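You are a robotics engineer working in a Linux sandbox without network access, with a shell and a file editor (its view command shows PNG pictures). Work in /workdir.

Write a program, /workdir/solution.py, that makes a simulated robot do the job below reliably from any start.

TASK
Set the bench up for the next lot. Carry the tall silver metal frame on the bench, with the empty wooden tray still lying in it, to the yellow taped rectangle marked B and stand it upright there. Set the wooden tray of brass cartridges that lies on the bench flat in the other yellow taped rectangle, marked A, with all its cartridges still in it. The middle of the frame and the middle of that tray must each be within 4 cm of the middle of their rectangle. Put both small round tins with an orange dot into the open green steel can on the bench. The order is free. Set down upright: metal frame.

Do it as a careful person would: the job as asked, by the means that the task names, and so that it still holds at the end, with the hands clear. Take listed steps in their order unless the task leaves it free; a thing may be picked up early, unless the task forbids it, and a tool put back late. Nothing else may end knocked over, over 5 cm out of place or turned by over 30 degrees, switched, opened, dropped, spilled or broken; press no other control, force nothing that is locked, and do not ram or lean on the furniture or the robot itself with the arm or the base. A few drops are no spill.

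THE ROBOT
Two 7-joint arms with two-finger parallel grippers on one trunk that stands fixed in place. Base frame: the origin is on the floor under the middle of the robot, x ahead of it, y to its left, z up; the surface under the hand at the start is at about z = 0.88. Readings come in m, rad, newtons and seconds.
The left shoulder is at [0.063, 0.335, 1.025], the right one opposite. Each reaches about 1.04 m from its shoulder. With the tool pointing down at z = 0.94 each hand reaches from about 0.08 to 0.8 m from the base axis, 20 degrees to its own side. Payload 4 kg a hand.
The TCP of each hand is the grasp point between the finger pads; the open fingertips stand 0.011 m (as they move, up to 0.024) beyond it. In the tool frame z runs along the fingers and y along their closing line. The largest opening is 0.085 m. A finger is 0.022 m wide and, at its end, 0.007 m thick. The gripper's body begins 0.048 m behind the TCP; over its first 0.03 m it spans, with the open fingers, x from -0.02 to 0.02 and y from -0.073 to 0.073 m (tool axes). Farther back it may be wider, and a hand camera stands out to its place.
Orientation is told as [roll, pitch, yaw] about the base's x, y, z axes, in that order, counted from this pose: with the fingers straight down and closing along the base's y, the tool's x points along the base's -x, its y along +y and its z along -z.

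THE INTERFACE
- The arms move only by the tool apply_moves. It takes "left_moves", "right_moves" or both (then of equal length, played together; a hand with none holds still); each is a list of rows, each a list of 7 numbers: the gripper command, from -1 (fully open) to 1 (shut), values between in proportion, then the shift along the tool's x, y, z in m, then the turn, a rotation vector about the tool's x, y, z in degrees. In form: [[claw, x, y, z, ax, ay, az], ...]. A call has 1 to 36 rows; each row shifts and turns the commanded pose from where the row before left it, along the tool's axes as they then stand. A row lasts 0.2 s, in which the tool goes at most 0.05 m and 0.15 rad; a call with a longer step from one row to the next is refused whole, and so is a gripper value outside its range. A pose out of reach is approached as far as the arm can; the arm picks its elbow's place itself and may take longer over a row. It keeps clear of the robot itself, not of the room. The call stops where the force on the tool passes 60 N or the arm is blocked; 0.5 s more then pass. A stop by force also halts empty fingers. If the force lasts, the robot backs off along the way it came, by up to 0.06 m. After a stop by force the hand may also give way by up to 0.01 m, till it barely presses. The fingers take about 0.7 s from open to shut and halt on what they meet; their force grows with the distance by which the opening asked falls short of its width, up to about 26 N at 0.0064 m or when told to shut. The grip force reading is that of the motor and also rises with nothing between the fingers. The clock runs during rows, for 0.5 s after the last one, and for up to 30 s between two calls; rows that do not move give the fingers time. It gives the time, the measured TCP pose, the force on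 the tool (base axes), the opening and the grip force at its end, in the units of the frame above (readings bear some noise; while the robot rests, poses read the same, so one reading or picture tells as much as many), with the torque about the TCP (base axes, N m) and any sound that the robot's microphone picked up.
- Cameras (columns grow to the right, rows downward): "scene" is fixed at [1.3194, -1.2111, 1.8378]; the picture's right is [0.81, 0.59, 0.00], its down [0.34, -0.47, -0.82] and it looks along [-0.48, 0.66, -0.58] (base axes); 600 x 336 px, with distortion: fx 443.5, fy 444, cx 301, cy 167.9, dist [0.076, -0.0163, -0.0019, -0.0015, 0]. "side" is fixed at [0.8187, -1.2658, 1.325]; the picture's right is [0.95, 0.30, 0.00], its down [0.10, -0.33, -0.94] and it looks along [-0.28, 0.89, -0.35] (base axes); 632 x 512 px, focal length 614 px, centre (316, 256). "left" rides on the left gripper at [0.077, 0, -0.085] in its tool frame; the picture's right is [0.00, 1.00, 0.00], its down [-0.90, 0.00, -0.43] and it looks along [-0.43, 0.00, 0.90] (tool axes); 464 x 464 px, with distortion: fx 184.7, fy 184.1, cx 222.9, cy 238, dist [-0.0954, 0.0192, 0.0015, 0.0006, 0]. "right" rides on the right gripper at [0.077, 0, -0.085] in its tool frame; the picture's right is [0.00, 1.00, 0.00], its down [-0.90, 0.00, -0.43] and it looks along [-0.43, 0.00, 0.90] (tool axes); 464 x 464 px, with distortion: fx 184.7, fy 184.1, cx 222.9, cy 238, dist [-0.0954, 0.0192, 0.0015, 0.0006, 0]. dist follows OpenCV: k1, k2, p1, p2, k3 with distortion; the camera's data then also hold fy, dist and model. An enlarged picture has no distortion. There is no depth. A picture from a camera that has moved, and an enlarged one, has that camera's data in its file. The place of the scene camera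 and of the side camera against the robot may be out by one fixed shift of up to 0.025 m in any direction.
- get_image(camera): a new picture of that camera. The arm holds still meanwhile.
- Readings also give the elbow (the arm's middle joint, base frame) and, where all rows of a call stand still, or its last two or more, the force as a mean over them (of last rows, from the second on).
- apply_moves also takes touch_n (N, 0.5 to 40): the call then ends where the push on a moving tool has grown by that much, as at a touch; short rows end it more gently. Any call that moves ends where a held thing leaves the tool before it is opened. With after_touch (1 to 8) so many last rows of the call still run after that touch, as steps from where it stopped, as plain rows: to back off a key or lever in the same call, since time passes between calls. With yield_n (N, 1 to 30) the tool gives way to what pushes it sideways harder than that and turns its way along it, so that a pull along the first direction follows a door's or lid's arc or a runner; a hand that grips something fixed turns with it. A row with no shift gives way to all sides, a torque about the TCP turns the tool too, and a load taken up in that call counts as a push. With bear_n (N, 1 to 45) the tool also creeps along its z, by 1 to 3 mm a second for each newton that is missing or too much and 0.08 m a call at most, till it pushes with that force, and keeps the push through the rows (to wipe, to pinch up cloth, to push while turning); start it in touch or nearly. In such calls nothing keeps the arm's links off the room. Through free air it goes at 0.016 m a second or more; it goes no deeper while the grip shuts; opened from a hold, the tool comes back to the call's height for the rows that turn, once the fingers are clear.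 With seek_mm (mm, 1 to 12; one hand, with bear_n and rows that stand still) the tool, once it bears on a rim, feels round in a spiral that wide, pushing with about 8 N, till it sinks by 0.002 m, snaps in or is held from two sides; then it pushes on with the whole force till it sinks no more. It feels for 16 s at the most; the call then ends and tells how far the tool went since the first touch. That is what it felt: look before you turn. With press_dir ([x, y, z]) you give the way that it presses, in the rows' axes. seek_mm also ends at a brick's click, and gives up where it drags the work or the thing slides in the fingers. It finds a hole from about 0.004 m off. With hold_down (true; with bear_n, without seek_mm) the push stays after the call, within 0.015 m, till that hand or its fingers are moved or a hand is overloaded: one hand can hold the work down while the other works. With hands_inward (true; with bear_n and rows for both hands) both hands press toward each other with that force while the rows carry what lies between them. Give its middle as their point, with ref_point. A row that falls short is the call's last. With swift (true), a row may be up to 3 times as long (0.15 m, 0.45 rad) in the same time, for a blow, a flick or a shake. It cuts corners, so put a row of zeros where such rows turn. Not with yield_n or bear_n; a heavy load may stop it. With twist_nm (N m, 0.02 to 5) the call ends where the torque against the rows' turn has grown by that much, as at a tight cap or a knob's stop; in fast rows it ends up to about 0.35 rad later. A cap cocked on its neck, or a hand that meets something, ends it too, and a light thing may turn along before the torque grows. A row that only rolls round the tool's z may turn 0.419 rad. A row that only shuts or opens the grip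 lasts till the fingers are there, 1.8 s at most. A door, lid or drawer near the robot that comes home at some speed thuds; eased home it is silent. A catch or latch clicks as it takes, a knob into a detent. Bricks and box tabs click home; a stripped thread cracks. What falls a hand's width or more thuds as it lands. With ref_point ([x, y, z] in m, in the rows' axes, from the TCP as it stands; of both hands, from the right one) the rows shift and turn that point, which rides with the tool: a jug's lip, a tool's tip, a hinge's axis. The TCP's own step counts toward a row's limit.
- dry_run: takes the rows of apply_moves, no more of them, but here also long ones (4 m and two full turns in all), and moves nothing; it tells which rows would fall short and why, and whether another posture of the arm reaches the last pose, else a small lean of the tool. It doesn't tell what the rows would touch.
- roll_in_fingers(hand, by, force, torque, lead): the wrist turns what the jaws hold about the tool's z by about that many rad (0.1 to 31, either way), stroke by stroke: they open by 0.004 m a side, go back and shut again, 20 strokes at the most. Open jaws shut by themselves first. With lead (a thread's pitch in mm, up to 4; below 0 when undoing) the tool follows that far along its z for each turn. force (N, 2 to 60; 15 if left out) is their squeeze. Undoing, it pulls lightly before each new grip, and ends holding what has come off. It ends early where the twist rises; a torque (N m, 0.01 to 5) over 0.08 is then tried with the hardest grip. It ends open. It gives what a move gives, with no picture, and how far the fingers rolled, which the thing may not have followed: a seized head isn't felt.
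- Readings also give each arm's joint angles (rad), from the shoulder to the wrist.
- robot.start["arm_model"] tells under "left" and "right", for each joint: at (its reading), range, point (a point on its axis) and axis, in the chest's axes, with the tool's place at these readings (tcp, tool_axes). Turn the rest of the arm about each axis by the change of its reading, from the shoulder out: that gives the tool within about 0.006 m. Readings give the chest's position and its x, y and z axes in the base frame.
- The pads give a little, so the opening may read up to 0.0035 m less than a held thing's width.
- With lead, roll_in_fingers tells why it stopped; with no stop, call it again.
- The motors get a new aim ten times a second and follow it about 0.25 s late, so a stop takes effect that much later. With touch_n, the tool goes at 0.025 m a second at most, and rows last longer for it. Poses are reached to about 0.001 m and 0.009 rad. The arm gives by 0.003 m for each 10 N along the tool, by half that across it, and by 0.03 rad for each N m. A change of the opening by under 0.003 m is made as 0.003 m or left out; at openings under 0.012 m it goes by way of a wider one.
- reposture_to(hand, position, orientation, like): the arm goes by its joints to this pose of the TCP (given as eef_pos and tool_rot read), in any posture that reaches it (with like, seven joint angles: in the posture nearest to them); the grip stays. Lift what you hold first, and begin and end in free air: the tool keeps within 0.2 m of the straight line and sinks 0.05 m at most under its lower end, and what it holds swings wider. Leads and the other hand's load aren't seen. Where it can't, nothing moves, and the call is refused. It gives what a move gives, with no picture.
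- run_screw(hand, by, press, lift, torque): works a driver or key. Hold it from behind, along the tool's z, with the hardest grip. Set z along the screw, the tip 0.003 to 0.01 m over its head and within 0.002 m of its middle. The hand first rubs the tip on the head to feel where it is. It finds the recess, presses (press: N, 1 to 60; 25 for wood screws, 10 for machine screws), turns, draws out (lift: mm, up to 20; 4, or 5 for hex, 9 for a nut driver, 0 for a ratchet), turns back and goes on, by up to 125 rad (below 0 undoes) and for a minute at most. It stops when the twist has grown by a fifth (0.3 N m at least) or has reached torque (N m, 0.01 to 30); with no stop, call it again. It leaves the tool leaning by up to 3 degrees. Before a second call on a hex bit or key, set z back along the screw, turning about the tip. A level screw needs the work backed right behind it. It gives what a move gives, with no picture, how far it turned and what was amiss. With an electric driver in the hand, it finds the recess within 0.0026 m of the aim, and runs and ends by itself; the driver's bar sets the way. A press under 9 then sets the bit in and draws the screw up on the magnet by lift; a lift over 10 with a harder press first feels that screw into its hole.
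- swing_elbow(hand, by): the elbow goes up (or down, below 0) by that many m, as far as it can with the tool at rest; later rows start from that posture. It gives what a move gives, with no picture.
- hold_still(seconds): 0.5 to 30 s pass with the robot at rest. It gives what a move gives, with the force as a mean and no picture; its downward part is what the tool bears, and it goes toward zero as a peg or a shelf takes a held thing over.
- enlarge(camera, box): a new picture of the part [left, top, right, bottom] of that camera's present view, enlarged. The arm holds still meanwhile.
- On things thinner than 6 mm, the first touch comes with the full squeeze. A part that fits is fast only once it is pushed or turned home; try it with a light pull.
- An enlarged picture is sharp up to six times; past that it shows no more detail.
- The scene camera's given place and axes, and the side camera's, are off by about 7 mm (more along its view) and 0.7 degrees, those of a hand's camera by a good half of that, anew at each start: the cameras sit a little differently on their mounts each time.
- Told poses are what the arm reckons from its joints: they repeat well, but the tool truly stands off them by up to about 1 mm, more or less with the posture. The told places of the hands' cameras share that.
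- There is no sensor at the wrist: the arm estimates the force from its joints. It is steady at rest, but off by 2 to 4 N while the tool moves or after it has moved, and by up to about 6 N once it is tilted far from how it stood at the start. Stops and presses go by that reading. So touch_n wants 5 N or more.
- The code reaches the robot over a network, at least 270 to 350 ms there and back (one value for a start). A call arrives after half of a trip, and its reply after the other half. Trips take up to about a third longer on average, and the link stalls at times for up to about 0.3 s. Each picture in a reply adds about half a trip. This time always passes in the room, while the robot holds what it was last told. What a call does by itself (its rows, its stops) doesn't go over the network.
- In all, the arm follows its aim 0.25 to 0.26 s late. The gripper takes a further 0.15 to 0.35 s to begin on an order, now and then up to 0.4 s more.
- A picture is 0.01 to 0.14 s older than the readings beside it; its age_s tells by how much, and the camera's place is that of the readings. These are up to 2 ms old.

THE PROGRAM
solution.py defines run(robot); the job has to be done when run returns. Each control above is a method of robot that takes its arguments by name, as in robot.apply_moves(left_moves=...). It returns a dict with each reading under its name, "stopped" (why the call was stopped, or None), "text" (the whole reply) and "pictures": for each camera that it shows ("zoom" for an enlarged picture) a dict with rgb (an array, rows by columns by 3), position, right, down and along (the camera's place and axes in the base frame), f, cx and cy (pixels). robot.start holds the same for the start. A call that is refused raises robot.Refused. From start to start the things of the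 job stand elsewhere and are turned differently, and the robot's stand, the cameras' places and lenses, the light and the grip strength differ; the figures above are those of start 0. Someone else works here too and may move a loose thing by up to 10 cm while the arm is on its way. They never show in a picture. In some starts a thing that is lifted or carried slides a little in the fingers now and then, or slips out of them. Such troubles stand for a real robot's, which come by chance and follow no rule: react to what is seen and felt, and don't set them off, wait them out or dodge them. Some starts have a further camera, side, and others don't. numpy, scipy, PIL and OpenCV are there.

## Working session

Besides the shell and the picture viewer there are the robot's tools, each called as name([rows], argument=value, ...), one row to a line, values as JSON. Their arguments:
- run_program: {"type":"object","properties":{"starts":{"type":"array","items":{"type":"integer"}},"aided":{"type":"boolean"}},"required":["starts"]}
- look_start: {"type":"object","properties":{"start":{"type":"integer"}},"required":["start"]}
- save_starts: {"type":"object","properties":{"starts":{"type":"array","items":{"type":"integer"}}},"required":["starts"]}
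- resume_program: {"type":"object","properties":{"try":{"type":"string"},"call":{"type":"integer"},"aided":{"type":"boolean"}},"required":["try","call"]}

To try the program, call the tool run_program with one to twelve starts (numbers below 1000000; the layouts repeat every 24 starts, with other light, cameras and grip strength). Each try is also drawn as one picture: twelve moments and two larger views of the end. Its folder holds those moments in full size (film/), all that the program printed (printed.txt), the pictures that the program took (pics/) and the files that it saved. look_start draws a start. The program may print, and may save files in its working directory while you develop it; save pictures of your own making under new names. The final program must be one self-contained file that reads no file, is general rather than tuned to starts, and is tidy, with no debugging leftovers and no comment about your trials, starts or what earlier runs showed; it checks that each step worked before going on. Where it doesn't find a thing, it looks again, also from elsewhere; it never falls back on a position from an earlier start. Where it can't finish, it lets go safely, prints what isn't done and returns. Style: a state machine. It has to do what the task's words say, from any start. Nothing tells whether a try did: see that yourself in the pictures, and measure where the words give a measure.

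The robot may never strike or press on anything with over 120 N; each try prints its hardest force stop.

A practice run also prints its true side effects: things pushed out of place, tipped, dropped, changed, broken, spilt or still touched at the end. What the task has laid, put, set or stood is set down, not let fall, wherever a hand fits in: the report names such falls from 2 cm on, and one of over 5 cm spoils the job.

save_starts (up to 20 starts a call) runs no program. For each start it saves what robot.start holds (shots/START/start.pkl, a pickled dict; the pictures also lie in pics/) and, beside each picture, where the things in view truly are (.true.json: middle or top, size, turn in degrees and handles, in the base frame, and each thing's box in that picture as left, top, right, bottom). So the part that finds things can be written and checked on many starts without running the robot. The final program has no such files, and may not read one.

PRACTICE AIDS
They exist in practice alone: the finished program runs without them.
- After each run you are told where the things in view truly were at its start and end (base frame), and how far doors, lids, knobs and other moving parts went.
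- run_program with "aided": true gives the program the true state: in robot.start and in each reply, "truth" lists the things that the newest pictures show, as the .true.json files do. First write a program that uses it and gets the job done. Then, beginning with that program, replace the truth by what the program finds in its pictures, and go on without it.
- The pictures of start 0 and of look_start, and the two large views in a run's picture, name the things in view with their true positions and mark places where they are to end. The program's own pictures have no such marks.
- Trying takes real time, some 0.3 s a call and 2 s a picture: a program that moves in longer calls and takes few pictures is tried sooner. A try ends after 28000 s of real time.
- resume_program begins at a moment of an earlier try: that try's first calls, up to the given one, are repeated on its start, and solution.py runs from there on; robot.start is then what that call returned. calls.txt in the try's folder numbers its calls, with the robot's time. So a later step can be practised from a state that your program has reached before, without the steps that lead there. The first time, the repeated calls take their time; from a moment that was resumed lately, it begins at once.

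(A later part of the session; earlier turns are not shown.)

```bash
cd /workdir && wc -l src/*.py && cat src/10_base.py src/20_arm.py
```

```text
  203 src/10_base.py
  167 src/20_arm.py
  168 src/30_view.py
  196 src/40_find.py
  144 src/50_handling.py
   83 src/55_entry.py
  129 src/60_hand.py
  111 src/70_scene.py
  345 src/80_job.py
 1546 total
"""Set the bench up for the next lot.

A state machine surveys the bench with the hand cameras, chooses a piece of work that is still open,
does it and surveys again, until the pictures show that everything is in place.
Lengths are in metres and angles in radians; a place on the bench is (x, y, yaw).
"""
from collections import namedtuple
from contextlib import suppress
from itertools import permutations, product

import cv2
import numpy as np
from scipy.spatial.transform import Rotation

BENCH = 0.88                # height of the bench top; the models below count their heights from it
OPEN = 0.085                # largest opening of a gripper
TIN_RADIUS, TIN_HEIGHT = 0.026, 0.014
TRAY_HALF = np.array([0.0735, 0.1255, 0.012])
TRAY_WALL = 0.004
END_SLOT = 0.1075           # from the middle of the tray
BLOCK_HEIGHT = 0.302        # middle of the block that joins the frame's side plates at the top
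CAN_HALF_LENGTH, CAN_HALF_WIDTH, CAN_RIM, CAN_FLOOR = 0.145, 0.075, 0.181, 0.003
SPOT_HALF = np.array([0.143, 0.1])          # inside the tape
TAPE_WIDTH = 0.014


class Setback(Exception):
    """A step did not work out."""


class Touch(Setback):
    """A guarded move met something."""


# --------------------------------------------------------------------------------------------- poses

def pose(position=(0, 0, 0), rotation=np.eye(3)):
    """4 x 4 matrices from positions and rotation matrices; leading axes broadcast."""
    position, rotation = np.asarray(position, float), np.asarray(rotation, float)
    result = np.zeros(np.broadcast_shapes(position.shape[:-1], rotation.shape[:-2]) + (4, 4))
    result[..., :3, :3], result[..., :3, 3], result[..., 3, 3] = rotation, position, 1
    return result


def rotation_of(vector):
    vector = np.asarray(vector, float)
    return Rotation.from_rotvec(vector.reshape(-1, 3)).as_matrix().reshape(vector.shape + (3,))


def vector_of(rotation):
    return Rotation.from_matrix(rotation.reshape(-1, 3, 3)).as_rotvec().reshape(rotation.shape[:-1])


def turn(axis, angle):
    return pose(rotation=rotation_of(np.multiply.outer(angle, np.eye(3)["xyz".index(axis)])))


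def on_bench(place, lift=0.0):
    x, y, yaw = np.moveaxis(np.asarray(place, float), -1, 0)
    return pose(np.stack(np.broadcast_arrays(x, y, BENCH + lift), -1)) @ turn("z", yaw)


def tool_pose(position, along, camera_side):
    """The fingers point along `along`; the camera lies toward `camera_side`."""
    z = unit(along)
    x = unit(camera_side - z * np.dot(camera_side, z))
    return pose(position, np.stack([x, np.cross(z, x), z], 1))


def drawn_back(tool, distance):
    """Tool poses that lie these distances back along the fingers."""
    return tool @ pose(np.multiply.outer(distance, [0, 0, -1]))


def apply(matrix, points):
    return np.asarray(points, float) @ np.swapaxes(matrix[..., :3, :3], -1, -2) + matrix[..., None, :3, 3]


def unit(vector):
    return np.asarray(vector, float) / np.linalg.norm(vector, axis=-1, keepdims=True)


def heading(azimuth, elevation=0.0):
    return np.array([np.cos(azimuth) * np.cos(elevation), np.sin(azimuth) * np.cos(elevation), np.sin(elevation)])


def wrap(angle, period=2 * np.pi):
    return (angle + period / 2) % period - period / 2


def apart(place, other):
    return float(np.hypot(place[0] - other[0], place[1] - other[1]))


def polyline(corners, steps):
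    """Points along straight legs, `steps` to a leg, with both ends."""
    legs = [np.linspace(a, b, steps, endpoint=False) for a, b in zip(corners[:-1], corners[1:])]
    return np.concatenate(legs + [np.array(corners[-1:], float)])


# -------------------------------------------------------------------------------------------- models

Box = namedtuple("Box", "pose half radius", defaults=[0.0])


def span(x, y, z, within=np.eye(4)):
    """The box between these pairs of bounds."""
    bounds = np.sort(np.array([x, y, z], float))
    return Box(within @ pose(bounds.mean(1)), (bounds[:, 1] - bounds[:, 0]) / 2)


def capsule(a, b, radius):
    a, b = np.asarray(a, float), np.asarray(b, float)
    return Box(tool_pose((a + b) / 2, b - a, [0.6, 0.7, 0.01]), np.array([0, 0, np.linalg.norm(b - a) / 2]), radius)


def placed(boxes, place):
    return [box._replace(pose=on_bench(place) @ box.pose) for box in boxes]


def distances(points, boxes):
    """Signed distance of each point from each box, along a new last axis."""
    inverse = np.linalg.inv([box.pose for box in boxes]).astype(np.float32)
    half = np.array([box.half for box in boxes], np.float32)
    flat = points.reshape(-1, 3).astype(np.float32)
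    x, y, z = (np.abs(flat @ inverse[:, k, :3].T + inverse[:, k, 3]) - half[:, k] for k in range(3))
    outside = np.sqrt(np.maximum(x, 0) ** 2 + np.maximum(y, 0) ** 2 + np.maximum(z, 0) ** 2)
    inside = np.minimum(np.maximum(np.maximum(x, y), z), 0)
    radii = np.array([box.radius for box in boxes], np.float32)
    return (outside + inside - radii).reshape(points.shape[:-1] + (len(boxes),))


SIDES = (-1, 1)
TIN = [Box(pose([0, 0, 0.007]), np.array([0.015, 0.015, 0.0]), 0.009)]
TRAY = [Box(pose([0, 0, TRAY_HALF[2]]), TRAY_HALF)]
FRAME_BLOCK = span((-0.045, 0.045), (-0.031, 0.031), (0.276, 0.3295))
FRAME_ENDS = [span((0.0595 * s, 0.077 * s), (-0.037, 0.037), (0.2745, 0.3295)) for s in SIDES]
FRAME_TABS = [span((0.077 * s, 0.082 * s), (-0.0375, 0.0375), (0.273, 0.3295)) for s in SIDES]
FRAME_TRAY = Box(pose([0, 0, 0.017]), TRAY_HALF)
FRAME = [FRAME_BLOCK, FRAME_TRAY, *FRAME_ENDS, *FRAME_TABS,
         *(span((0.037 * s, 0.082 * s), (-0.0665, 0.0665), (0, 0.273)) for s in SIDES)]
FRAME_HULL = [span((-0.082, 0.082), (-0.066, 0.066), (0, 0.33)), FRAME_TRAY]

# The can's x points to its hinge. In the lid's axes, x runs to its free end and z toward the can.
LID_AXES = pose([0.151, 0, CAN_RIM]) @ turn("y", np.radians(-77))
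CAN_BODY = span((-0.147, 0.147), (-0.077, 0.077), (0, CAN_RIM))
CAN_LID = span((0, 0.305), (-0.081, 0.081), (-0.008, 0.018), LID_AXES)
CAN_LID_FITTINGS = [span((0.295, 0.322), (-0.028, 0.028), (-0.005, 0.085), LID_AXES),
                    span((0.08, 0.22), (-0.012, 0.012), (-0.032, 0), LID_AXES)]
CAN = [CAN_BODY, CAN_LID, *CAN_LID_FITTINGS]
CAN_SHEETS = [*(span((-0.147, 0.147), (0.072 * s, 0.08 * s), (0, CAN_RIM + 0.004)) for s in SIDES),
              *(span((0.142 * s, 0.15 * s), (-0.077, 0.077), (0, CAN_RIM + 0.004)) for s in SIDES)]
CAN_WALLS = [*(span((-0.2, 0.2), (CAN_HALF_WIDTH * s, 0.15 * s), (-0.1, CAN_RIM)) for s in SIDES),
             *(span((CAN_HALF_LENGTH * s, 0.2 * s), (-0.15, 0.15), (-0.1, CAN_RIM)) for s in SIDES)]

# The bench and the fittings round the work area, counted from the middle of the left-hand rectangle.
BENCH_AREA = span((-0.45, 0.33), (-0.83, 0.9), (-1, 1))
FITTINGS = [span((-0.16, 0.2), (0.33, 0.59), (0, 0.065)),           # foot of the scale
            span((-0.085, 0.2), (0.33, 0.59), (0, 0.092)),          # its platform
            span((0.19, 0.33), (0.35, 0.6), (0, 0.4)),              # its display
            span((-0.08, 0.33), (0.68, 0.95), (0, 0.3)),            # bottle and bin
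            span((0.21, 0.29), (0.01, 0.09), (0, 0.15)),            # gauge
            span((0.19, 0.34), (-0.27, -0.1), (0, 0.025)),          # mat with samples
            span((0.22, 0.5), (-0.9, -0.36), (0, 0.55)),            # control panel
            span((0.4, 0.6), (-1.5, 1.5), (0, 1.5)),                # back wall
            span((-1.0, 0.6), (-1.3, -1.05), (-0.5, 1.5))]          # fence
BENCH_SLAB = span((0.28, 1.3), (-1.0, 1.1), (BENCH - 0.3, BENCH))
TRUNK = [capsule((0, 0, 0.7), (0, 0, 2.0), 0.035),
         Box(pose([0.03, 0, 0.65]), np.array([0.13, 0.45, 0.1])),
         *(capsule((0.063, 0.335 * s, 0.7), (0.063, 0.335 * s, 1.0), 0.05) for s in SIDES)]


def fingertip_reach(width):
    """How far the fingertips stand beyond the TCP."""
    return 0.0235 - 0.0125 * (width / OPEN) ** 2.2


def hand_spheres(width):
    """Spheres (x, y, z, radius) in tool axes that fill the gripper, its camera and the wrist."""
    tip, half = fingertip_reach(width), width / 2
    spheres = [(0.06, 0, -0.15, 0.02), (0.085, 0, -0.103, 0.021), (0.055, 0, -0.118, 0.012),
               (-0.04, 0, -0.096, 0.02), (-0.04, 0, -0.112, 0.02)]
    spheres += [(0, 0, z, 0.039) for z in np.arange(-0.11, -0.27, -0.025)]
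    for side in SIDES:
        spheres += [(0, side * (half + 0.012), tip - 0.042, 0.015),
                    (0.06, side * 0.03, -0.15, 0.019), (0, side * 0.022, -0.078, 0.024)]
        for edge in SIDES:
            spheres += [(edge * 0.005, side * (half + 0.005), tip - 0.006, 0.007),
                        (edge * 0.005, side * (half + 0.006), tip - 0.02, 0.008)]
            link = np.linspace((half + 0.02, tip - 0.052), (0.057, -0.066 - 0.34 * width), 3)
            spheres += [(edge * 0.007, side * y, z, 0.013) for y, z in link]
    return np.array(spheres)


def tin_spheres(tin_in_tool):
    rim = [0.02 * heading(angle) for angle in np.arange(8) * np.pi / 4]
    return np.column_stack([apply(tin_in_tool, rim), np.full(8, 0.007)])


def outline_points(boxes):
    """Corners, edge middles and face middles of boxes."""
    grid = np.array(list(product((-1, 0, 1), repeat=3)))
    return np.concatenate([apply(box.pose, grid * box.half) for box in boxes])


# ---------------------------------------------------------------------------------------- kinematics

class Arm:
    """Kinematics of one arm. Postures are rows of seven joint angles, handled in batches."""

    LIMIT_MARGIN = 0.08

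    def __init__(self, start, name):
        model = start["arm_model"][name]
        chest = pose(start["chest position"], np.transpose(start["chest axes"]))
        self.rest = np.array(model["at"])
        self.low, self.high = np.transpose(model["range"]) + [[self.LIMIT_MARGIN], [-self.LIMIT_MARGIN]]
        self.points = apply(chest, [*model["point"], model["tcp"]])
        self.axes = unit(model["axis"] @ chest[:3, :3].T)
        self.tool_axes = rotation_of(vector_of(chest[:3, :3] @ np.transpose(model["tool_axes"])))
        self.cross = np.array([np.cross(np.eye(3), axis) for axis in self.axes])

    def chain(self, postures):
        """Joint points (the TCP last), joint axes and tool poses."""
        angles = (np.reshape(postures, (-1, 7)) - self.rest)[..., None, None]
        turns = np.eye(3) + np.sin(angles) * self.cross + (1 - np.cos(angles)) * (self.cross @ self.cross)
        points, axes, total = [np.tile(self.points[0], (len(angles), 1))], [], np.eye(3)
        for joint in range(7):
            total = total @ turns[:, joint]
            axes.append(total @ self.axes[joint])
            points.append(points[-1] + total @ (self.points[joint + 1] - self.points[joint]))
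        return np.stack(points, 1), np.stack(axes, 1), pose(points[-1], total @ self.tool_axes)

    def tool(self, postures):
        return self.chain(postures)[2].reshape(np.shape(postures)[:-1] + (4, 4))

    def jacobian(self, postures):
        points, axes, tools = self.chain(postures)
        columns = np.concatenate([np.cross(axes, points[:, 7:] - points[:, :7]), 0.3 * axes], 2)
        return np.swapaxes(columns, 1, 2), tools

    def step(self, postures, targets, damping=1e-6):
        """The least joint motion toward the target poses, and how far off the tool was before it."""
        jacobian, tools = self.jacobian(postures)
        swing = vector_of(targets[..., :3, :3] @ np.swapaxes(tools[:, :3, :3], 1, 2))
        error = np.concatenate([targets[..., :3, 3] - tools[:, :3, 3], 0.3 * swing], 1)
        transposed = np.swapaxes(jacobian, 1, 2)
        change = (transposed @ np.linalg.solve(jacobian @ transposed + damping * np.eye(6), error[..., None]))[..., 0]
        change *= np.minimum(1, 0.6 / (np.abs(change).max(1, keepdims=True) + 1e-9))
        return postures + change, np.linalg.norm(error, axis=1)

    def solve(self, targets, tries, near):
        """Postures for the target poses, `tries` for each, and which of them reach their pose."""
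        spread = np.array([1.0, 0.9, 1.9, 0.8, 2.9, 1.8, 2.9])
        postures = [0, 0.5, 0, 1.3, 0, 0, 0] + spread * np.random.default_rng(0).uniform(-1, 1, (len(targets), tries, 7))
        postures[:, 0] = near
        postures, targets = postures.reshape(-1, 7), np.repeat(targets, tries, 0)
        for damping in [1e-3] * 14 + [1e-5] * 6:
            postures, error = self.step(postures, targets, damping)
            postures[:, ::2] = wrap(postures[:, ::2])
            postures[:, 1::2] = np.clip(postures[:, 1::2], self.low[1::2], self.high[1::2])
        return postures, (error < 1e-3) & (np.abs(postures[:, 0]) < 2.0) & (self.slack(postures) >= 0) & self.elbow_up(postures)

    def track(self, postures, paths):
        """The postures that the arm takes along tool paths, and which paths it can follow to their end."""
        course, follows = [], np.ones(len(postures), bool)
        for targets in np.swapaxes(paths, 0, 1):
            before = postures
            for _ in range(3):
                postures, error = self.step(postures, targets)
            follows &= (error < 2e-3) & (self.slack(postures) >= 0) & (np.abs(postures - before).max(1) < 0.5)
            course.append(postures)
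        return np.stack(course, 1), follows

    def slack(self, postures):
        """How far the joints are from their nearest limit."""
        return np.minimum(postures - self.low, self.high - postures).min(-1)

    def elbow_up(self, postures):
        """The robot changes its posture only as long as the elbow does not sink under the tool."""
        points = self.chain(postures)[0]
        return points[:, 3, 2] > points[:, 7, 2] - 0.03

    def wrist_lever(self, postures, loads):
        """The longest lever that a weight at the points `loads` has on a joint of the wrist."""
        points, axes, _ = self.chain(postures)
        levers = np.cross(axes[:, 4:], np.reshape(loads, (-1, 1, 3)) - points[:, 4:7])[..., 2]
        return np.abs(levers).max(1).reshape(np.shape(postures)[:-1])

    def spheres(self, postures, hand):
        """Middles and radii of spheres that fill the arm, followed by those of `hand`."""
        points, axes, tools = self.chain(postures)
        shoulder, elbow, wrist = points[:, 1], points[:, 3], points[:, 5]
        links = [(shoulder + t * (elbow - shoulder), 0.052) for t in np.linspace(0.4, 1, 5)]
        links += [(elbow + t * (wrist - elbow), max(0.038, 0.05 - 0.02 * t)) for t in np.linspace(0.1, 0.9, 9)]
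        links += [(elbow + side * 0.028 * axes[:, 3], 0.056) for side in SIDES]
        links += [(wrist + side * 0.02 * axes[:, 5], 0.042) for side in SIDES]
        middles = np.concatenate([np.stack([middle for middle, _ in links], 1), apply(tools, hand[:, :3])], 1)
        return middles, np.concatenate([[radius for _, radius in links], hand[:, 3]])

    def clearance(self, postures, hand, obstacles):
        middles, radii = self.spheres(postures, hand)
        return (distances(middles, obstacles).min(2) - radii).min(1).reshape(np.shape(postures)[:-1])

    def as_obstacles(self, posture):
        points, _, (tool,) = self.chain(posture)
        shoulder, elbow, wrist = points[0, 1::2][:3]
        return [capsule(shoulder, elbow, 0.085), capsule(elbow, wrist, 0.08),
                capsule(wrist, apply(tool, [[0.01, 0, -0.05]])[0], 0.11)]

    def route(self, start, goal, hand, obstacles, allowed=None):
        """Postures to pass through, joined by straight joint moves that keep clear of the obstacles."""
        ends = np.array([start, goal])
        room_at_ends = self.clearance(ends, hand, obstacles) - 0.002

        def free(a, b):
            leg = np.linspace(a, b, 2 + int(np.abs(b - a).max() / 0.025))
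            wanted = (room_at_ends + 0.04 * np.linalg.norm(leg[:, None] - ends, axis=2)).min(1)
            if self.elbow_up(ends).all() and not self.elbow_up(leg).all():
                return False
            if allowed and not allowed(self.tool(leg)[:, :3, 3]).all():
                return False
            return (self.clearance(leg, hand, obstacles) >= np.minimum(wanted, 0.035)).all()

        def branch(tree, target, reach):
            way = min(tree, key=lambda known: np.linalg.norm(known[-1] - target))
            offset = target - way[-1]
            tip = way[-1] + offset * min(1, reach / (np.linalg.norm(offset) + 1e-9))
            return way + [tip] if free(way[-1], tip) else None

        def straightened(way):
            way, kept, at = polyline(way, 3), [way[0]], 0
            while at < len(way) - 1:
                at = next((k for k in range(len(way) - 1, at + 1, -1) if free(way[at], way[k])), at + 1)
                kept.append(way[at])
            return kept

        if free(start, goal):
            return [start, goal]
        random, trees = np.random.default_rng(0), ([[start]], [[goal]])
        for attempt in range(3000):
            side = attempt % 2
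            sample = start + random.random() * (goal - start) + random.normal(0, 0.7, 7)
            grown = branch(trees[side], np.clip(sample, self.low, self.high), random.uniform(0.2, 1.0))
            if grown:
                trees[side].append(grown)
                met = branch(trees[1 - side], grown[-1], np.inf)
                if met:
                    way = met + grown[-2::-1] if side else grown + met[-2::-1]
                    return straightened(straightened(way)[::-1])[::-1]
        return None


def minimise(residuals, guesses, steps):
    """Levenberg-Marquardt on a batch of guesses; returns them with their costs, the best first."""
    guesses = np.array(guesses, float)
    count, size = guesses.shape
    damping = np.full(count, 10.0)
    for _ in range(steps):
        probes = guesses[:, None] + np.vstack([np.zeros(size), 2e-4 * np.eye(size)])
        values = residuals(probes.reshape(-1, size)).reshape(count, size + 1, -1)
        slopes = (values[:, 1:] - values[:, :1]) / 2e-4
        normal = slopes @ np.swapaxes(slopes, 1, 2) + damping[:, None, None] * np.eye(size)
        trials = guesses - np.linalg.solve(normal, slopes @ values[:, 0, :, None])[..., 0]
        costs, trial_costs = (values[:, 0] ** 2).sum(1), (residuals(trials) ** 2).sum(1)
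        better = trial_costs < costs
        guesses[better], costs[better] = trials[better], trial_costs[better]
        damping = np.clip(damping * np.where(better, 0.4, 4), 1e-3, 1e7)
    order = np.argsort(costs)
    return guesses[order], costs[order]
```

```bash
cd /workdir && cat src/30_view.py src/40_find.py
```

```text
# ------------------------------------------------------------------------------------------ pictures

CAMERA_MOUNT = pose([0.077, 0, -0.085]) @ turn("y", np.radians(-25.5)) @ turn("z", np.pi / 2)
Edges = namedtuple("Edges", "points directions")


def blurred(image, sigma):
    return cv2.GaussianBlur(image, (0, 0), sigma) if sigma else image


class View:
    """A picture from a hand camera, which can be read at points in the room."""

    def __init__(self, picture, mount_error, opening, white=None, holding=False):
        self.rgb = picture["rgb"].astype(np.float32) + 4
        self.pose = pose(picture["position"], np.stack([picture[k] for k in ("right", "down", "along")], 1)) @ mount_error
        self.focal = np.array([picture["f"], picture.get("fy", picture["f"])], np.float32)
        self.centre = np.array([picture["cx"], picture["cy"]], np.float32)
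        self.lens = np.array(picture.get("dist", np.zeros(5)), np.float32)
        self.opening, self.holding, self.layers = opening, holding, {}
        self.white = self.bench_colour() if white is None else white

    def rays(self, points):
        """Sideways and downward slopes of the rays to the points; far off the picture for points behind."""
        local = (points - self.pose[:3, 3]).astype(np.float32) @ self.pose[:3, :3].astype(np.float32)
        depth = np.maximum(local[..., 2], 1e-3)
        return np.clip(local[..., 0] / depth, -3, 3), np.clip(local[..., 1] / depth, -3, 3)

    def project(self, points):
        x, y = self.rays(points)
        k1, k2, p1, p2, k3 = self.lens
        r = x * x + y * y
        scale = 1 + r * (k1 + r * (k2 + r * k3))
        return (self.centre[0] + self.focal[0] * (x * scale + 2 * p1 * x * y + p2 * (r + 2 * x * x)),
                self.centre[1] + self.focal[1] * (y * scale + p1 * (r + 2 * y * y) + 2 * p2 * x * y))

    def shows(self, points, boxes=()):
        """Which points are in the picture and hidden neither by the gripper nor by the boxes."""
        (u, v), (x, y) = self.project(points), self.rays(points)
        seen = (u > 2) & (u < self.rgb.shape[1] - 3) & (v > 2) & (v < self.rgb.shape[0] - 3)
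        aside = np.abs(x) - self.opening / 0.236
        between_fingers = (aside < -0.1) & (y < 0.55) & (not self.holding)
        seen &= between_fingers | (y < np.clip(1.2 * (aside - 0.13), 0, 0.3) + (-0.04 if self.holding else 0.06))
        for box in boxes:
            inverse = np.linalg.inv(box.pose)
            eye = apply(inverse, [self.pose[:3, 3]])[0]
            sight, half = apply(inverse, points) - eye + 1e-9, np.maximum(box.half + box.radius - 0.001, 1e-4)
            crossings = np.sort([(-half - eye) / sight, (half - eye) / sight], axis=0)
            seen &= np.maximum(crossings[0].max(-1), 0) > np.minimum(crossings[1].min(-1), 1)
        return seen

    def read(self, image, points):
        """The image's values where the points show."""
        u, v = self.project(points)
        flat = [np.resize(c, (c.size // 1024 + 1, 1024)) for c in (u, v)]
        return cv2.remap(image, *flat, cv2.INTER_LINEAR).reshape((-1,) + image.shape[2:])[:u.size].reshape(u.shape + image.shape[2:])

    def bench_colour(self):
        points = bench_grid((0.45, 0.9), (-0.6, 0.6), 0.02, 0)
        colours = self.read(self.rgb, points)[self.shows(points)]
        return np.median(colours[colours.sum(1) >= np.percentile(colours.sum(1), 30)], axis=0)

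    def layer(self, name, blur=0.0):
        """An image derived from the picture, its colours taken against those of the bench."""
        if (name, blur) not in self.layers:
            self.layers[name, blur] = blurred(self.layer(name), blur) if blur else self.derive(name)
        return self.layers[name, blur]

    def derive(self, name):
        colour = blurred(self.rgb / self.white, 0.7)
        red, green, blue = np.moveaxis(np.log(colour), 2, 0)
        light, warmth = colour.mean(2), red - blue
        if name == "edges":         # strength times the cosine and sine of twice the edge's direction
            dx, dy = (cv2.Sobel(colour, -1, *order, scale=1 / 8) for order in ((1, 0), (0, 1)))
            tensor = np.dstack([(dx * dx - dy * dy).mean(2), 2 * (dx * dy).mean(2)])
            slope = np.linalg.norm(tensor, axis=2) ** 0.5 + 1e-6
            return tensor / (slope * (slope + 0.03 * (blurred(light, 6) + 0.3)))[..., None]
        if name == "dark":
            return np.clip((0.55 - light) / 0.2, 0, 1) * (green - red > -0.08)
        if name == "wood":
            return np.clip((warmth - 0.2) / 0.2, 0, 1) * np.clip((green - blue - 0.08) / 0.1, 0, 1) * (light > 0.2)
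        if name == "tape":
            return np.clip((green - blue - 0.08) / 0.25, 0, 1) * (red - green < 0.15) * (light > 0.6)
        return {"light": light, "warmth": warmth}[name]

    def edge_strength(self, edges, blur):
        """How well the picture shows an edge that runs the right way, from -1 to 1, at each edge point."""
        (u, v), (u_on, v_on) = self.project(edges.points), self.project(edges.points + 0.002 * edges.directions)
        du, dv = u_on - u, v_on - v
        field = self.read(self.layer("edges", blur), edges.points)
        return (field[..., 0] * (dv * dv - du * du) - field[..., 1] * 2 * du * dv) / (du * du + dv * dv + 1e-9)

    def pixels_per_metre(self, point):
        return float(self.focal[0] / np.linalg.norm(point - self.pose[:3, 3]))


def bench_grid(xs, ys, step, height):
    x, y = np.meshgrid(np.arange(xs[0], xs[1] + 1e-9, step), np.arange(ys[0], ys[1] + 1e-9, step), indexing="ij")
    return np.stack([x, y, np.full_like(x, BENCH + height)], -1)


def lines(segments, spacing):
    """Edge points along straight segments."""
    points, directions = [], []
    for a, b in np.array(segments, float):
        count = max(2, round(np.linalg.norm(b - a) / spacing))
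        points.append(a + np.outer((np.arange(count) + 0.5) / count, b - a))
        directions.append(np.tile(unit(b - a), (count, 1)))
    return Edges(np.concatenate(points), np.concatenate(directions))


def box_segments(*boxes):
    corners = np.array(list(product(SIDES, repeat=3)))
    pairs = [(a, b) for a in range(8) for b in range(a) if np.abs(corners[a] - corners[b]).sum() == 2]
    return [apply(box.pose, corners[list(pair)] * box.half) for box in boxes for pair in pairs]


def moved(edges, matrices):
    return Edges(apply(matrices, edges.points), edges.directions @ np.swapaxes(matrices[..., :3, :3], -1, -2))


def grid_round(middle, reach, step):
    counts = np.round(np.divide(reach, np.maximum(step, 1e-9)))
    axes = [size * np.arange(-count, count + 1) for size, count in zip(step, counts)]
    return np.asarray(middle) + np.stack(np.meshgrid(*axes, indexing="ij"), -1).reshape(-1, len(axes))


def best_of(score, candidates):
    values = np.concatenate([score(candidates[k:k + 2000]) for k in range(0, len(candidates), 2000)])
    return candidates[np.argmax(values)], float(values.max())


def climb(score, start, step, halvings):
    """Go uphill on ever finer grids."""
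    step, best, value = np.array(step, float), np.array(start, float), 0.0
    for _ in range(halvings):
        for _ in range(4):
            before, (best, value) = best, best_of(score, grid_round(best, 2 * step, step))
            if (np.abs(best - before) <= 1.5 * step).all():
                break
        step /= 2
    return best, value


def find_mount_error(pictures):
    """How a hand camera truly sits, from where the open finger pads show in its pictures."""
    inner, outer, tip, root = OPEN / 2, OPEN / 2 + 0.0065, 0.011, -0.0265
    segments = [[(x, side * y, z) for x, y, z in ends] for side in SIDES for ends in (
        ((-0.011, inner, root), (-0.011, inner, tip)), ((0.011, inner, root), (0.011, inner, tip)),
        ((0.011, outer, root), (0.011, outer, tip)), ((-0.011, inner, tip), (0.011, inner, tip)),
        ((0.011, inner, tip), (0.011, outer, tip)), ((0.011, inner, root), (0.011, outer, root)))]
    pads = moved(lines(segments, 0.002), np.linalg.inv(CAMERA_MOUNT))
    views = [View(picture, np.eye(4), OPEN, picture["rgb"].mean((0, 1)).astype(np.float32)) for picture in pictures]
    for view in views:
        view.pose = np.eye(4)

    def error_of(values):
        return pose(values[..., :3]) @ turn("z", values[..., 3])

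    def score(candidates, blur):
        edges = moved(pads, np.linalg.inv(error_of(candidates)))
        return sum(view.edge_strength(edges, blur).mean(-1) for view in views) / len(views)

    rough, _ = best_of(lambda c: score(c, 1.2), grid_round(np.zeros(4), (0.01, 0.01, 0.015, 0), (0.001, 0.001, 0.0015, 0)))
    fine, quality = climb(lambda c: score(c, 0), rough, (0.0005, 0.0005, 0.001, 0.004), 3)
    return error_of(fine), quality


# ------------------------------------------------------------------------------------- finding things

Shape = namedtuple("Shape", "edges solid")
Sighting = namedtuple("Sighting", "place quality")

TRAY_MOUTH = Box(pose([0, 0, 2 * TRAY_HALF[2]]), np.array([TRAY_HALF[0] - TRAY_WALL, 0.1205, 1e-4]))
TRAY_SHAPE = Shape(lines(box_segments(*TRAY) + [edge for edge in box_segments(TRAY_MOUTH) if edge[:, 2].min() > 0.024], 0.006), TRAY)
FLANGE_OUTLINE = np.array([(0.057, 0.0665, 0.15), (0.037, 0.0665, 0.273), (0.082, 0.0665, 0.273), (0.082, 0.0665, 0.15)])
TAB_OUTLINE = np.array([(0.082, 0.0375, 0.276), (0.082, 0.0375, 0.3295), (0.082, 0, 0.3295)])
PLATE_OUTLINE = [outline[k:k + 2] * (s, t, 1) for outline in (FLANGE_OUTLINE, TAB_OUTLINE)
                 for k in range(len(outline) - 1) for s, t in product(SIDES, SIDES)]
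FRAME_SHEETS = [*(span((0.077 * s, 0.082 * s), (-0.0665, 0.0665), (0, 0.273)) for s in SIDES),
                *(span((0.055 * s, 0.082 * s), (0.0625 * t, 0.0665 * t), (0, 0.273)) for s, t in product(SIDES, SIDES))]
FRAME_SHAPE = Shape(lines(box_segments(FRAME_BLOCK, *FRAME_ENDS, FRAME_TRAY) + PLATE_OUTLINE, 0.007),
                    [FRAME_BLOCK, FRAME_TRAY, *FRAME_ENDS, *FRAME_TABS, *FRAME_SHEETS])
LID_OUTLINE = [((0.002, 0.081 * s, z), (0.302, 0.081 * s, z)) for s in SIDES for z in (-0.0065, 0.016)]
LID_OUTLINE += [((x, -0.081, -0.0065), (x, 0.081, -0.0065)) for x in (0.002, 0.302)]
LID_SHEETS = [span((0.002, 0.302), (-0.081, 0.081), (-0.0065, 0), LID_AXES),
              *(span((0.002, 0.302), (0.078 * s, 0.081 * s), (-0.0065, 0.016), LID_AXES) for s in SIDES)]
CAN_SHAPE = Shape(lines([*box_segments(CAN_BODY), *apply(LID_AXES, LID_OUTLINE)], 0.01), [CAN_BODY, *LID_SHEETS])
RING = np.array([heading(angle) for angle in np.arange(40) * np.pi / 20])
TIN_RINGS = np.vstack([RING * 0.0078, RING[::2] * 0.023])         # round the dot and round the top
TIN_SHAPE = Shape(Edges(TIN_RINGS + [0, 0, TIN_HEIGHT], unit(np.cross(TIN_RINGS, [0, 0, 1]))), [])

MAP_STEP = 0.005
MAP = bench_grid((0.2, 1.1), (-0.85, 0.85), MAP_STEP, 0)[..., :2]


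def bench_map(views, name, height, boxes=(), unseen=0.0):
    """A layer of each view, laid out on a level plane at this height over the bench."""
    points = np.dstack([MAP, np.full(MAP.shape[:2], BENCH + height)])
    return np.array([np.where(view.shows(points, boxes), view.read(view.layer(name), points), unseen) for view in views], np.float32)


def match_rectangle(field, half, yaws, hollow=None, surround=0.02):
    """Where a rectangle (or a band `hollow` wide along its edge) stands out most from what surrounds it."""
    x, y = np.meshgrid(*[np.arange(-42, 43) * MAP_STEP] * 2, indexing="ij")
    best = Sighting(None, -np.inf)
    for yaw in yaws:
        outside = np.maximum(np.abs(x * np.cos(yaw) + y * np.sin(yaw)) - half[0], np.abs(y * np.cos(yaw) - x * np.sin(yaw)) - half[1])
        on = (outside <= 0) & (outside >= -(hollow or 1))
        off = (outside < surround) & (outside > -(hollow or 1) - surround) & ~on
        response = cv2.filter2D(field, -1, on / on.sum() - off / off.sum(), borderType=cv2.BORDER_CONSTANT)
        cell = np.unravel_index(np.argmax(response), response.shape)
        if response[cell] > best.quality:
            best = Sighting(np.array([*MAP[cell], yaw]), float(response[cell]))
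    return best


def map_clear_of(boxes, margin):
    return distances(np.dstack([MAP, np.full(MAP.shape[:2], BENCH + 0.01)]), boxes).min(-1) > margin


def fit(shape, views, place, reach=0.02, swing=0.12, boxes=()):
    """The place near `place` at which the shape's edges match the pictures best."""
    def scorer(near, blur):
        seen = [view.shows(moved(shape.edges, on_bench(near)).points, [*placed(shape.solid, near), *boxes]) for view in views]
        parts = [(view, Edges(*(values[shown] for values in shape.edges))) for view, shown in zip(views, seen) if shown.any()]
        count = max(sum(shown.sum() for shown in seen), 0.15 * len(shape.edges.points))
        return lambda places: np.zeros(len(places)) + sum(
            view.edge_strength(moved(edges, on_bench(places)), round(blur * view.pixels_per_metre(on_bench(place)[:3, 3]), 1)).sum(-1)
            for view, edges in parts) / count

    yaw_step = 0.035 if swing else 0.0
    rough, _ = best_of(scorer(place, 0.004), grid_round(place, (reach, reach, swing), (0.004, 0.004, yaw_step)))
    fine, _ = climb(scorer(rough, 0.001), rough, (0.002, 0.002, yaw_step / 2), 2)
    return Sighting(*climb(scorer(fine, 0), fine, (0.0008, 0.0008, yaw_step / 6), 3))


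def find_spots(views):
    """The two taped rectangles, the left one first."""
    tape, spots = bench_map(views, "tape", 0).max(0), []
    for _ in range(2):
        spot = match_rectangle(tape, SPOT_HALF + TAPE_WIDTH, np.radians(np.arange(-9, 10, 1.5)), TAPE_WIDTH, 0.012)
        if spot.quality < 0.15:
            return None
        spots.append(spot.place)
        tape *= map_clear_of(placed([Box(np.eye(4), np.array([*SPOT_HALF, 1]))], spot.place), TAPE_WIDTH + 0.012)
    return sorted(spots, key=lambda spot: -spot[1])


def read_letter(view, spot):
    """The letter inside a rectangle, told by its holes: one in an A, two in a B."""
    inside = bench_grid(*(SPOT_HALF[:, None] + TAPE_WIDTH) * [-1, 1], 0.0006, -BENCH)
    light = view.read(view.layer("light"), apply(on_bench(spot), inside))
    ground = cv2.morphologyEx(blurred(light, 2), cv2.MORPH_CLOSE, np.ones((45, 45), np.uint8))
    ground = np.minimum(ground, cv2.medianBlur(np.uint8(np.clip(100 * ground, 0, 255)), 91) / 100)
    for threshold in (0.65, 0.75, 0.55):
        contours, tree = cv2.findContours(np.uint8(light < threshold * ground), cv2.RETR_CCOMP, cv2.CHAIN_APPROX_NONE)
        for index, contour in enumerate(contours):
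            left, top, width, height = cv2.boundingRect(contour)
            if not (28 < width < 52 and 34 < height < 54 and ground[top:top + height, left:left + width].min() > 0.6):
                continue
            holes = sum(parent == index and cv2.contourArea(other) > 20 for other, parent in zip(contours, tree[0, :, 3]))
            filled = cv2.contourArea(cv2.convexHull(contour)) / (width * height)
            if holes == 1 and filled < 0.7:
                return "A"
            if holes == 2 and filled > 0.78:
                return "B"
    return None


def find_tray(views):
    """The tray of cartridges, roughly: wood and brass, and the brass makes it far more striped than the empty tray."""
    wood = [cv2.morphologyEx(image, cv2.MORPH_CLOSE, np.ones((3, 3))) for image in bench_map(views, "wood", 0.02)]
    stripes = [np.clip(blurred(np.abs(image - blurred(image, 2)), 2) / 0.12, 0, 1) for image in bench_map(views, "light", 0.02)]
    return match_rectangle(np.multiply(wood, stripes).max(0), TRAY_HALF, np.radians(np.arange(0, 180, 6)))


def fuller_end(view, tray):
    """Above zero if the end slot at the tray's -y holds a cartridge and the other is empty; below zero the other way round.

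    Brass has a bright streak along it, and is less red than wood.
    """
    strip = bench_grid((-0.035, 0.035), (END_SLOT - 0.009, END_SLOT + 0.005), 0.002, 0.021 - BENCH)
    points = apply(on_bench(tray), [strip * (1, end, 1) for end in SIDES])
    if view.shows(points).mean() < 0.9:
        return 0.0
    red, green, _ = np.moveaxis(np.log(view.read(view.rgb / view.white, points).mean(1) + 0.01), 2, 0)
    brass = green.max(1) + 2 * (green - red).max(1)
    return float(brass[0] - brass[1])


def find_frame(views, tray):
    """The frame, first roughly by what shows of the empty tray in it."""
    wood = bench_map(views, "wood", 0.02).max(0) * map_clear_of(placed(TRAY, tray), 0.015)
    rough = match_rectangle(wood, TRAY_HALF, np.radians(np.arange(0, 180, 6))).place
    starts = [rough + [*(shift * heading(rough[2] + np.pi / 2)[:2]), 0] for shift in (0, -0.05, 0.05)]
    return max((fit(FRAME_SHAPE, views, start, 0.032, 0.25) for start in starts), key=lambda found: found.quality)


def find_can(views, boxes):
    """The can, first roughly as the place at which its body and its lid look dark from everywhere."""
    dark = bench_map(views, "dark", 0.09, boxes, unseen=1.0).min(0)
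    middles = MAP[::3, ::3][dark[::3, ::3] > 0.5]
    if not len(middles):
        return Sighting(None, 0.0)
    inside = outline_points([box._replace(half=np.maximum(box.half - 0.012, 0)) for box in (CAN_BODY, CAN_LID)])

    def darkness(places):
        points = apply(on_bench(places), inside)
        return sum(np.where(view.shows(points, boxes), view.read(view.layer("dark", 1.5), points), 0.75).mean(-1) for view in views)

    yaws = [end + skew for end in (0, np.pi) for skew in np.radians(np.arange(-42, 43, 6))]
    rough, _ = best_of(darkness, np.array([(*middle, yaw) for middle in middles for yaw in yaws]))
    return fit(CAN_SHAPE, views, rough, 0.036, 0.14, boxes)


def find_dots(views, middle, reach, boxes=()):
    """Places with an orange dot in a grey disc of a tin's size, the clearest first."""
    step = 0.002
    points = bench_grid(*(middle[k] + np.multiply(SIDES, reach[k] + 0.03) for k in (0, 1)), step, TIN_HEIGHT)
    offsets = np.stack(np.meshgrid(*[np.arange(-12, 13) * step] * 2, indexing="ij"), -1)
    radius, sector = np.linalg.norm(offsets, axis=2), (np.arctan2(offsets[..., 1], offsets[..., 0]) // (np.pi / 3)) % 6

    def mean_over(image, mask):
        return cv2.filter2D(image, -1, mask / mask.sum())

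    response = np.zeros(points.shape[:2], np.float32)
    for view in views:
        warmth = view.read(view.layer("warmth"), points)
        round_it = np.array([mean_over(warmth, (radius > 0.015) & (radius < 0.023) & (sector == k)) for k in range(6)])
        contrast = mean_over(warmth, radius < 0.007) - round_it.max(0) - np.maximum(round_it.mean(0) - 0.08, 0)
        response = np.maximum(response, contrast * view.shows(points, boxes))
    peaks = (response == cv2.dilate(response, np.ones((31, 31)))) & (response > 0.08)
    found = [Sighting(np.array([*points[cell][:2], 0]), float(response[cell])) for cell in zip(*np.nonzero(peaks))]
    return sorted(found, key=lambda sighting: -sighting.quality)


def find_tins(views, middle, reach, boxes=()):
    """The tins with an orange dot in a close or an enlarged view."""
    dots = [dot for dot in find_dots(views, middle, reach, boxes) if dot.quality > 0.2]
    tins = [fit(TIN_SHAPE, views, dot.place, 0.008, 0, boxes) for dot in dots[:4]]
    return [tin for tin in tins if tin.quality > 0.4]


def find_tins_in_can(view, can):
    """The middles, in the can's axes, of bright discs of a tin's size on its dark floor."""
    step = 0.003
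    floor = bench_grid((0.004 - CAN_HALF_LENGTH, CAN_HALF_LENGTH - 0.004), (0.004 - CAN_HALF_WIDTH, CAN_HALF_WIDTH - 0.004),
                       step, CAN_FLOOR + TIN_HEIGHT - BENCH)
    points = apply(on_bench(can), floor)
    shown = view.shows(points, placed([*CAN_SHEETS, CAN_LID], can)).astype(np.float32)
    light = view.read(view.layer("light"), points)
    radius = np.hypot(*np.meshgrid(*[np.arange(-14, 15) * step] * 2))

    def share_and_mean(mask):
        share, total = (cv2.filter2D(image, -1, mask / mask.sum(), borderType=cv2.BORDER_CONSTANT) for image in (shown, shown * light))
        return share, total / np.maximum(share, 1e-3)

    (disc_share, disc), (ring_share, ring) = share_and_mean(radius < 0.023), share_and_mean((radius > 0.032) & (radius < 0.042))
    response = np.log((disc + 0.05) / (ring + 0.05)) * (disc_share > 0.6) * (ring_share > 0.3) * (disc > 0.35)
    peaks = (response == cv2.dilate(response, np.ones((23, 23)))) & (response > 0.5)
    return list(floor[peaks])
```

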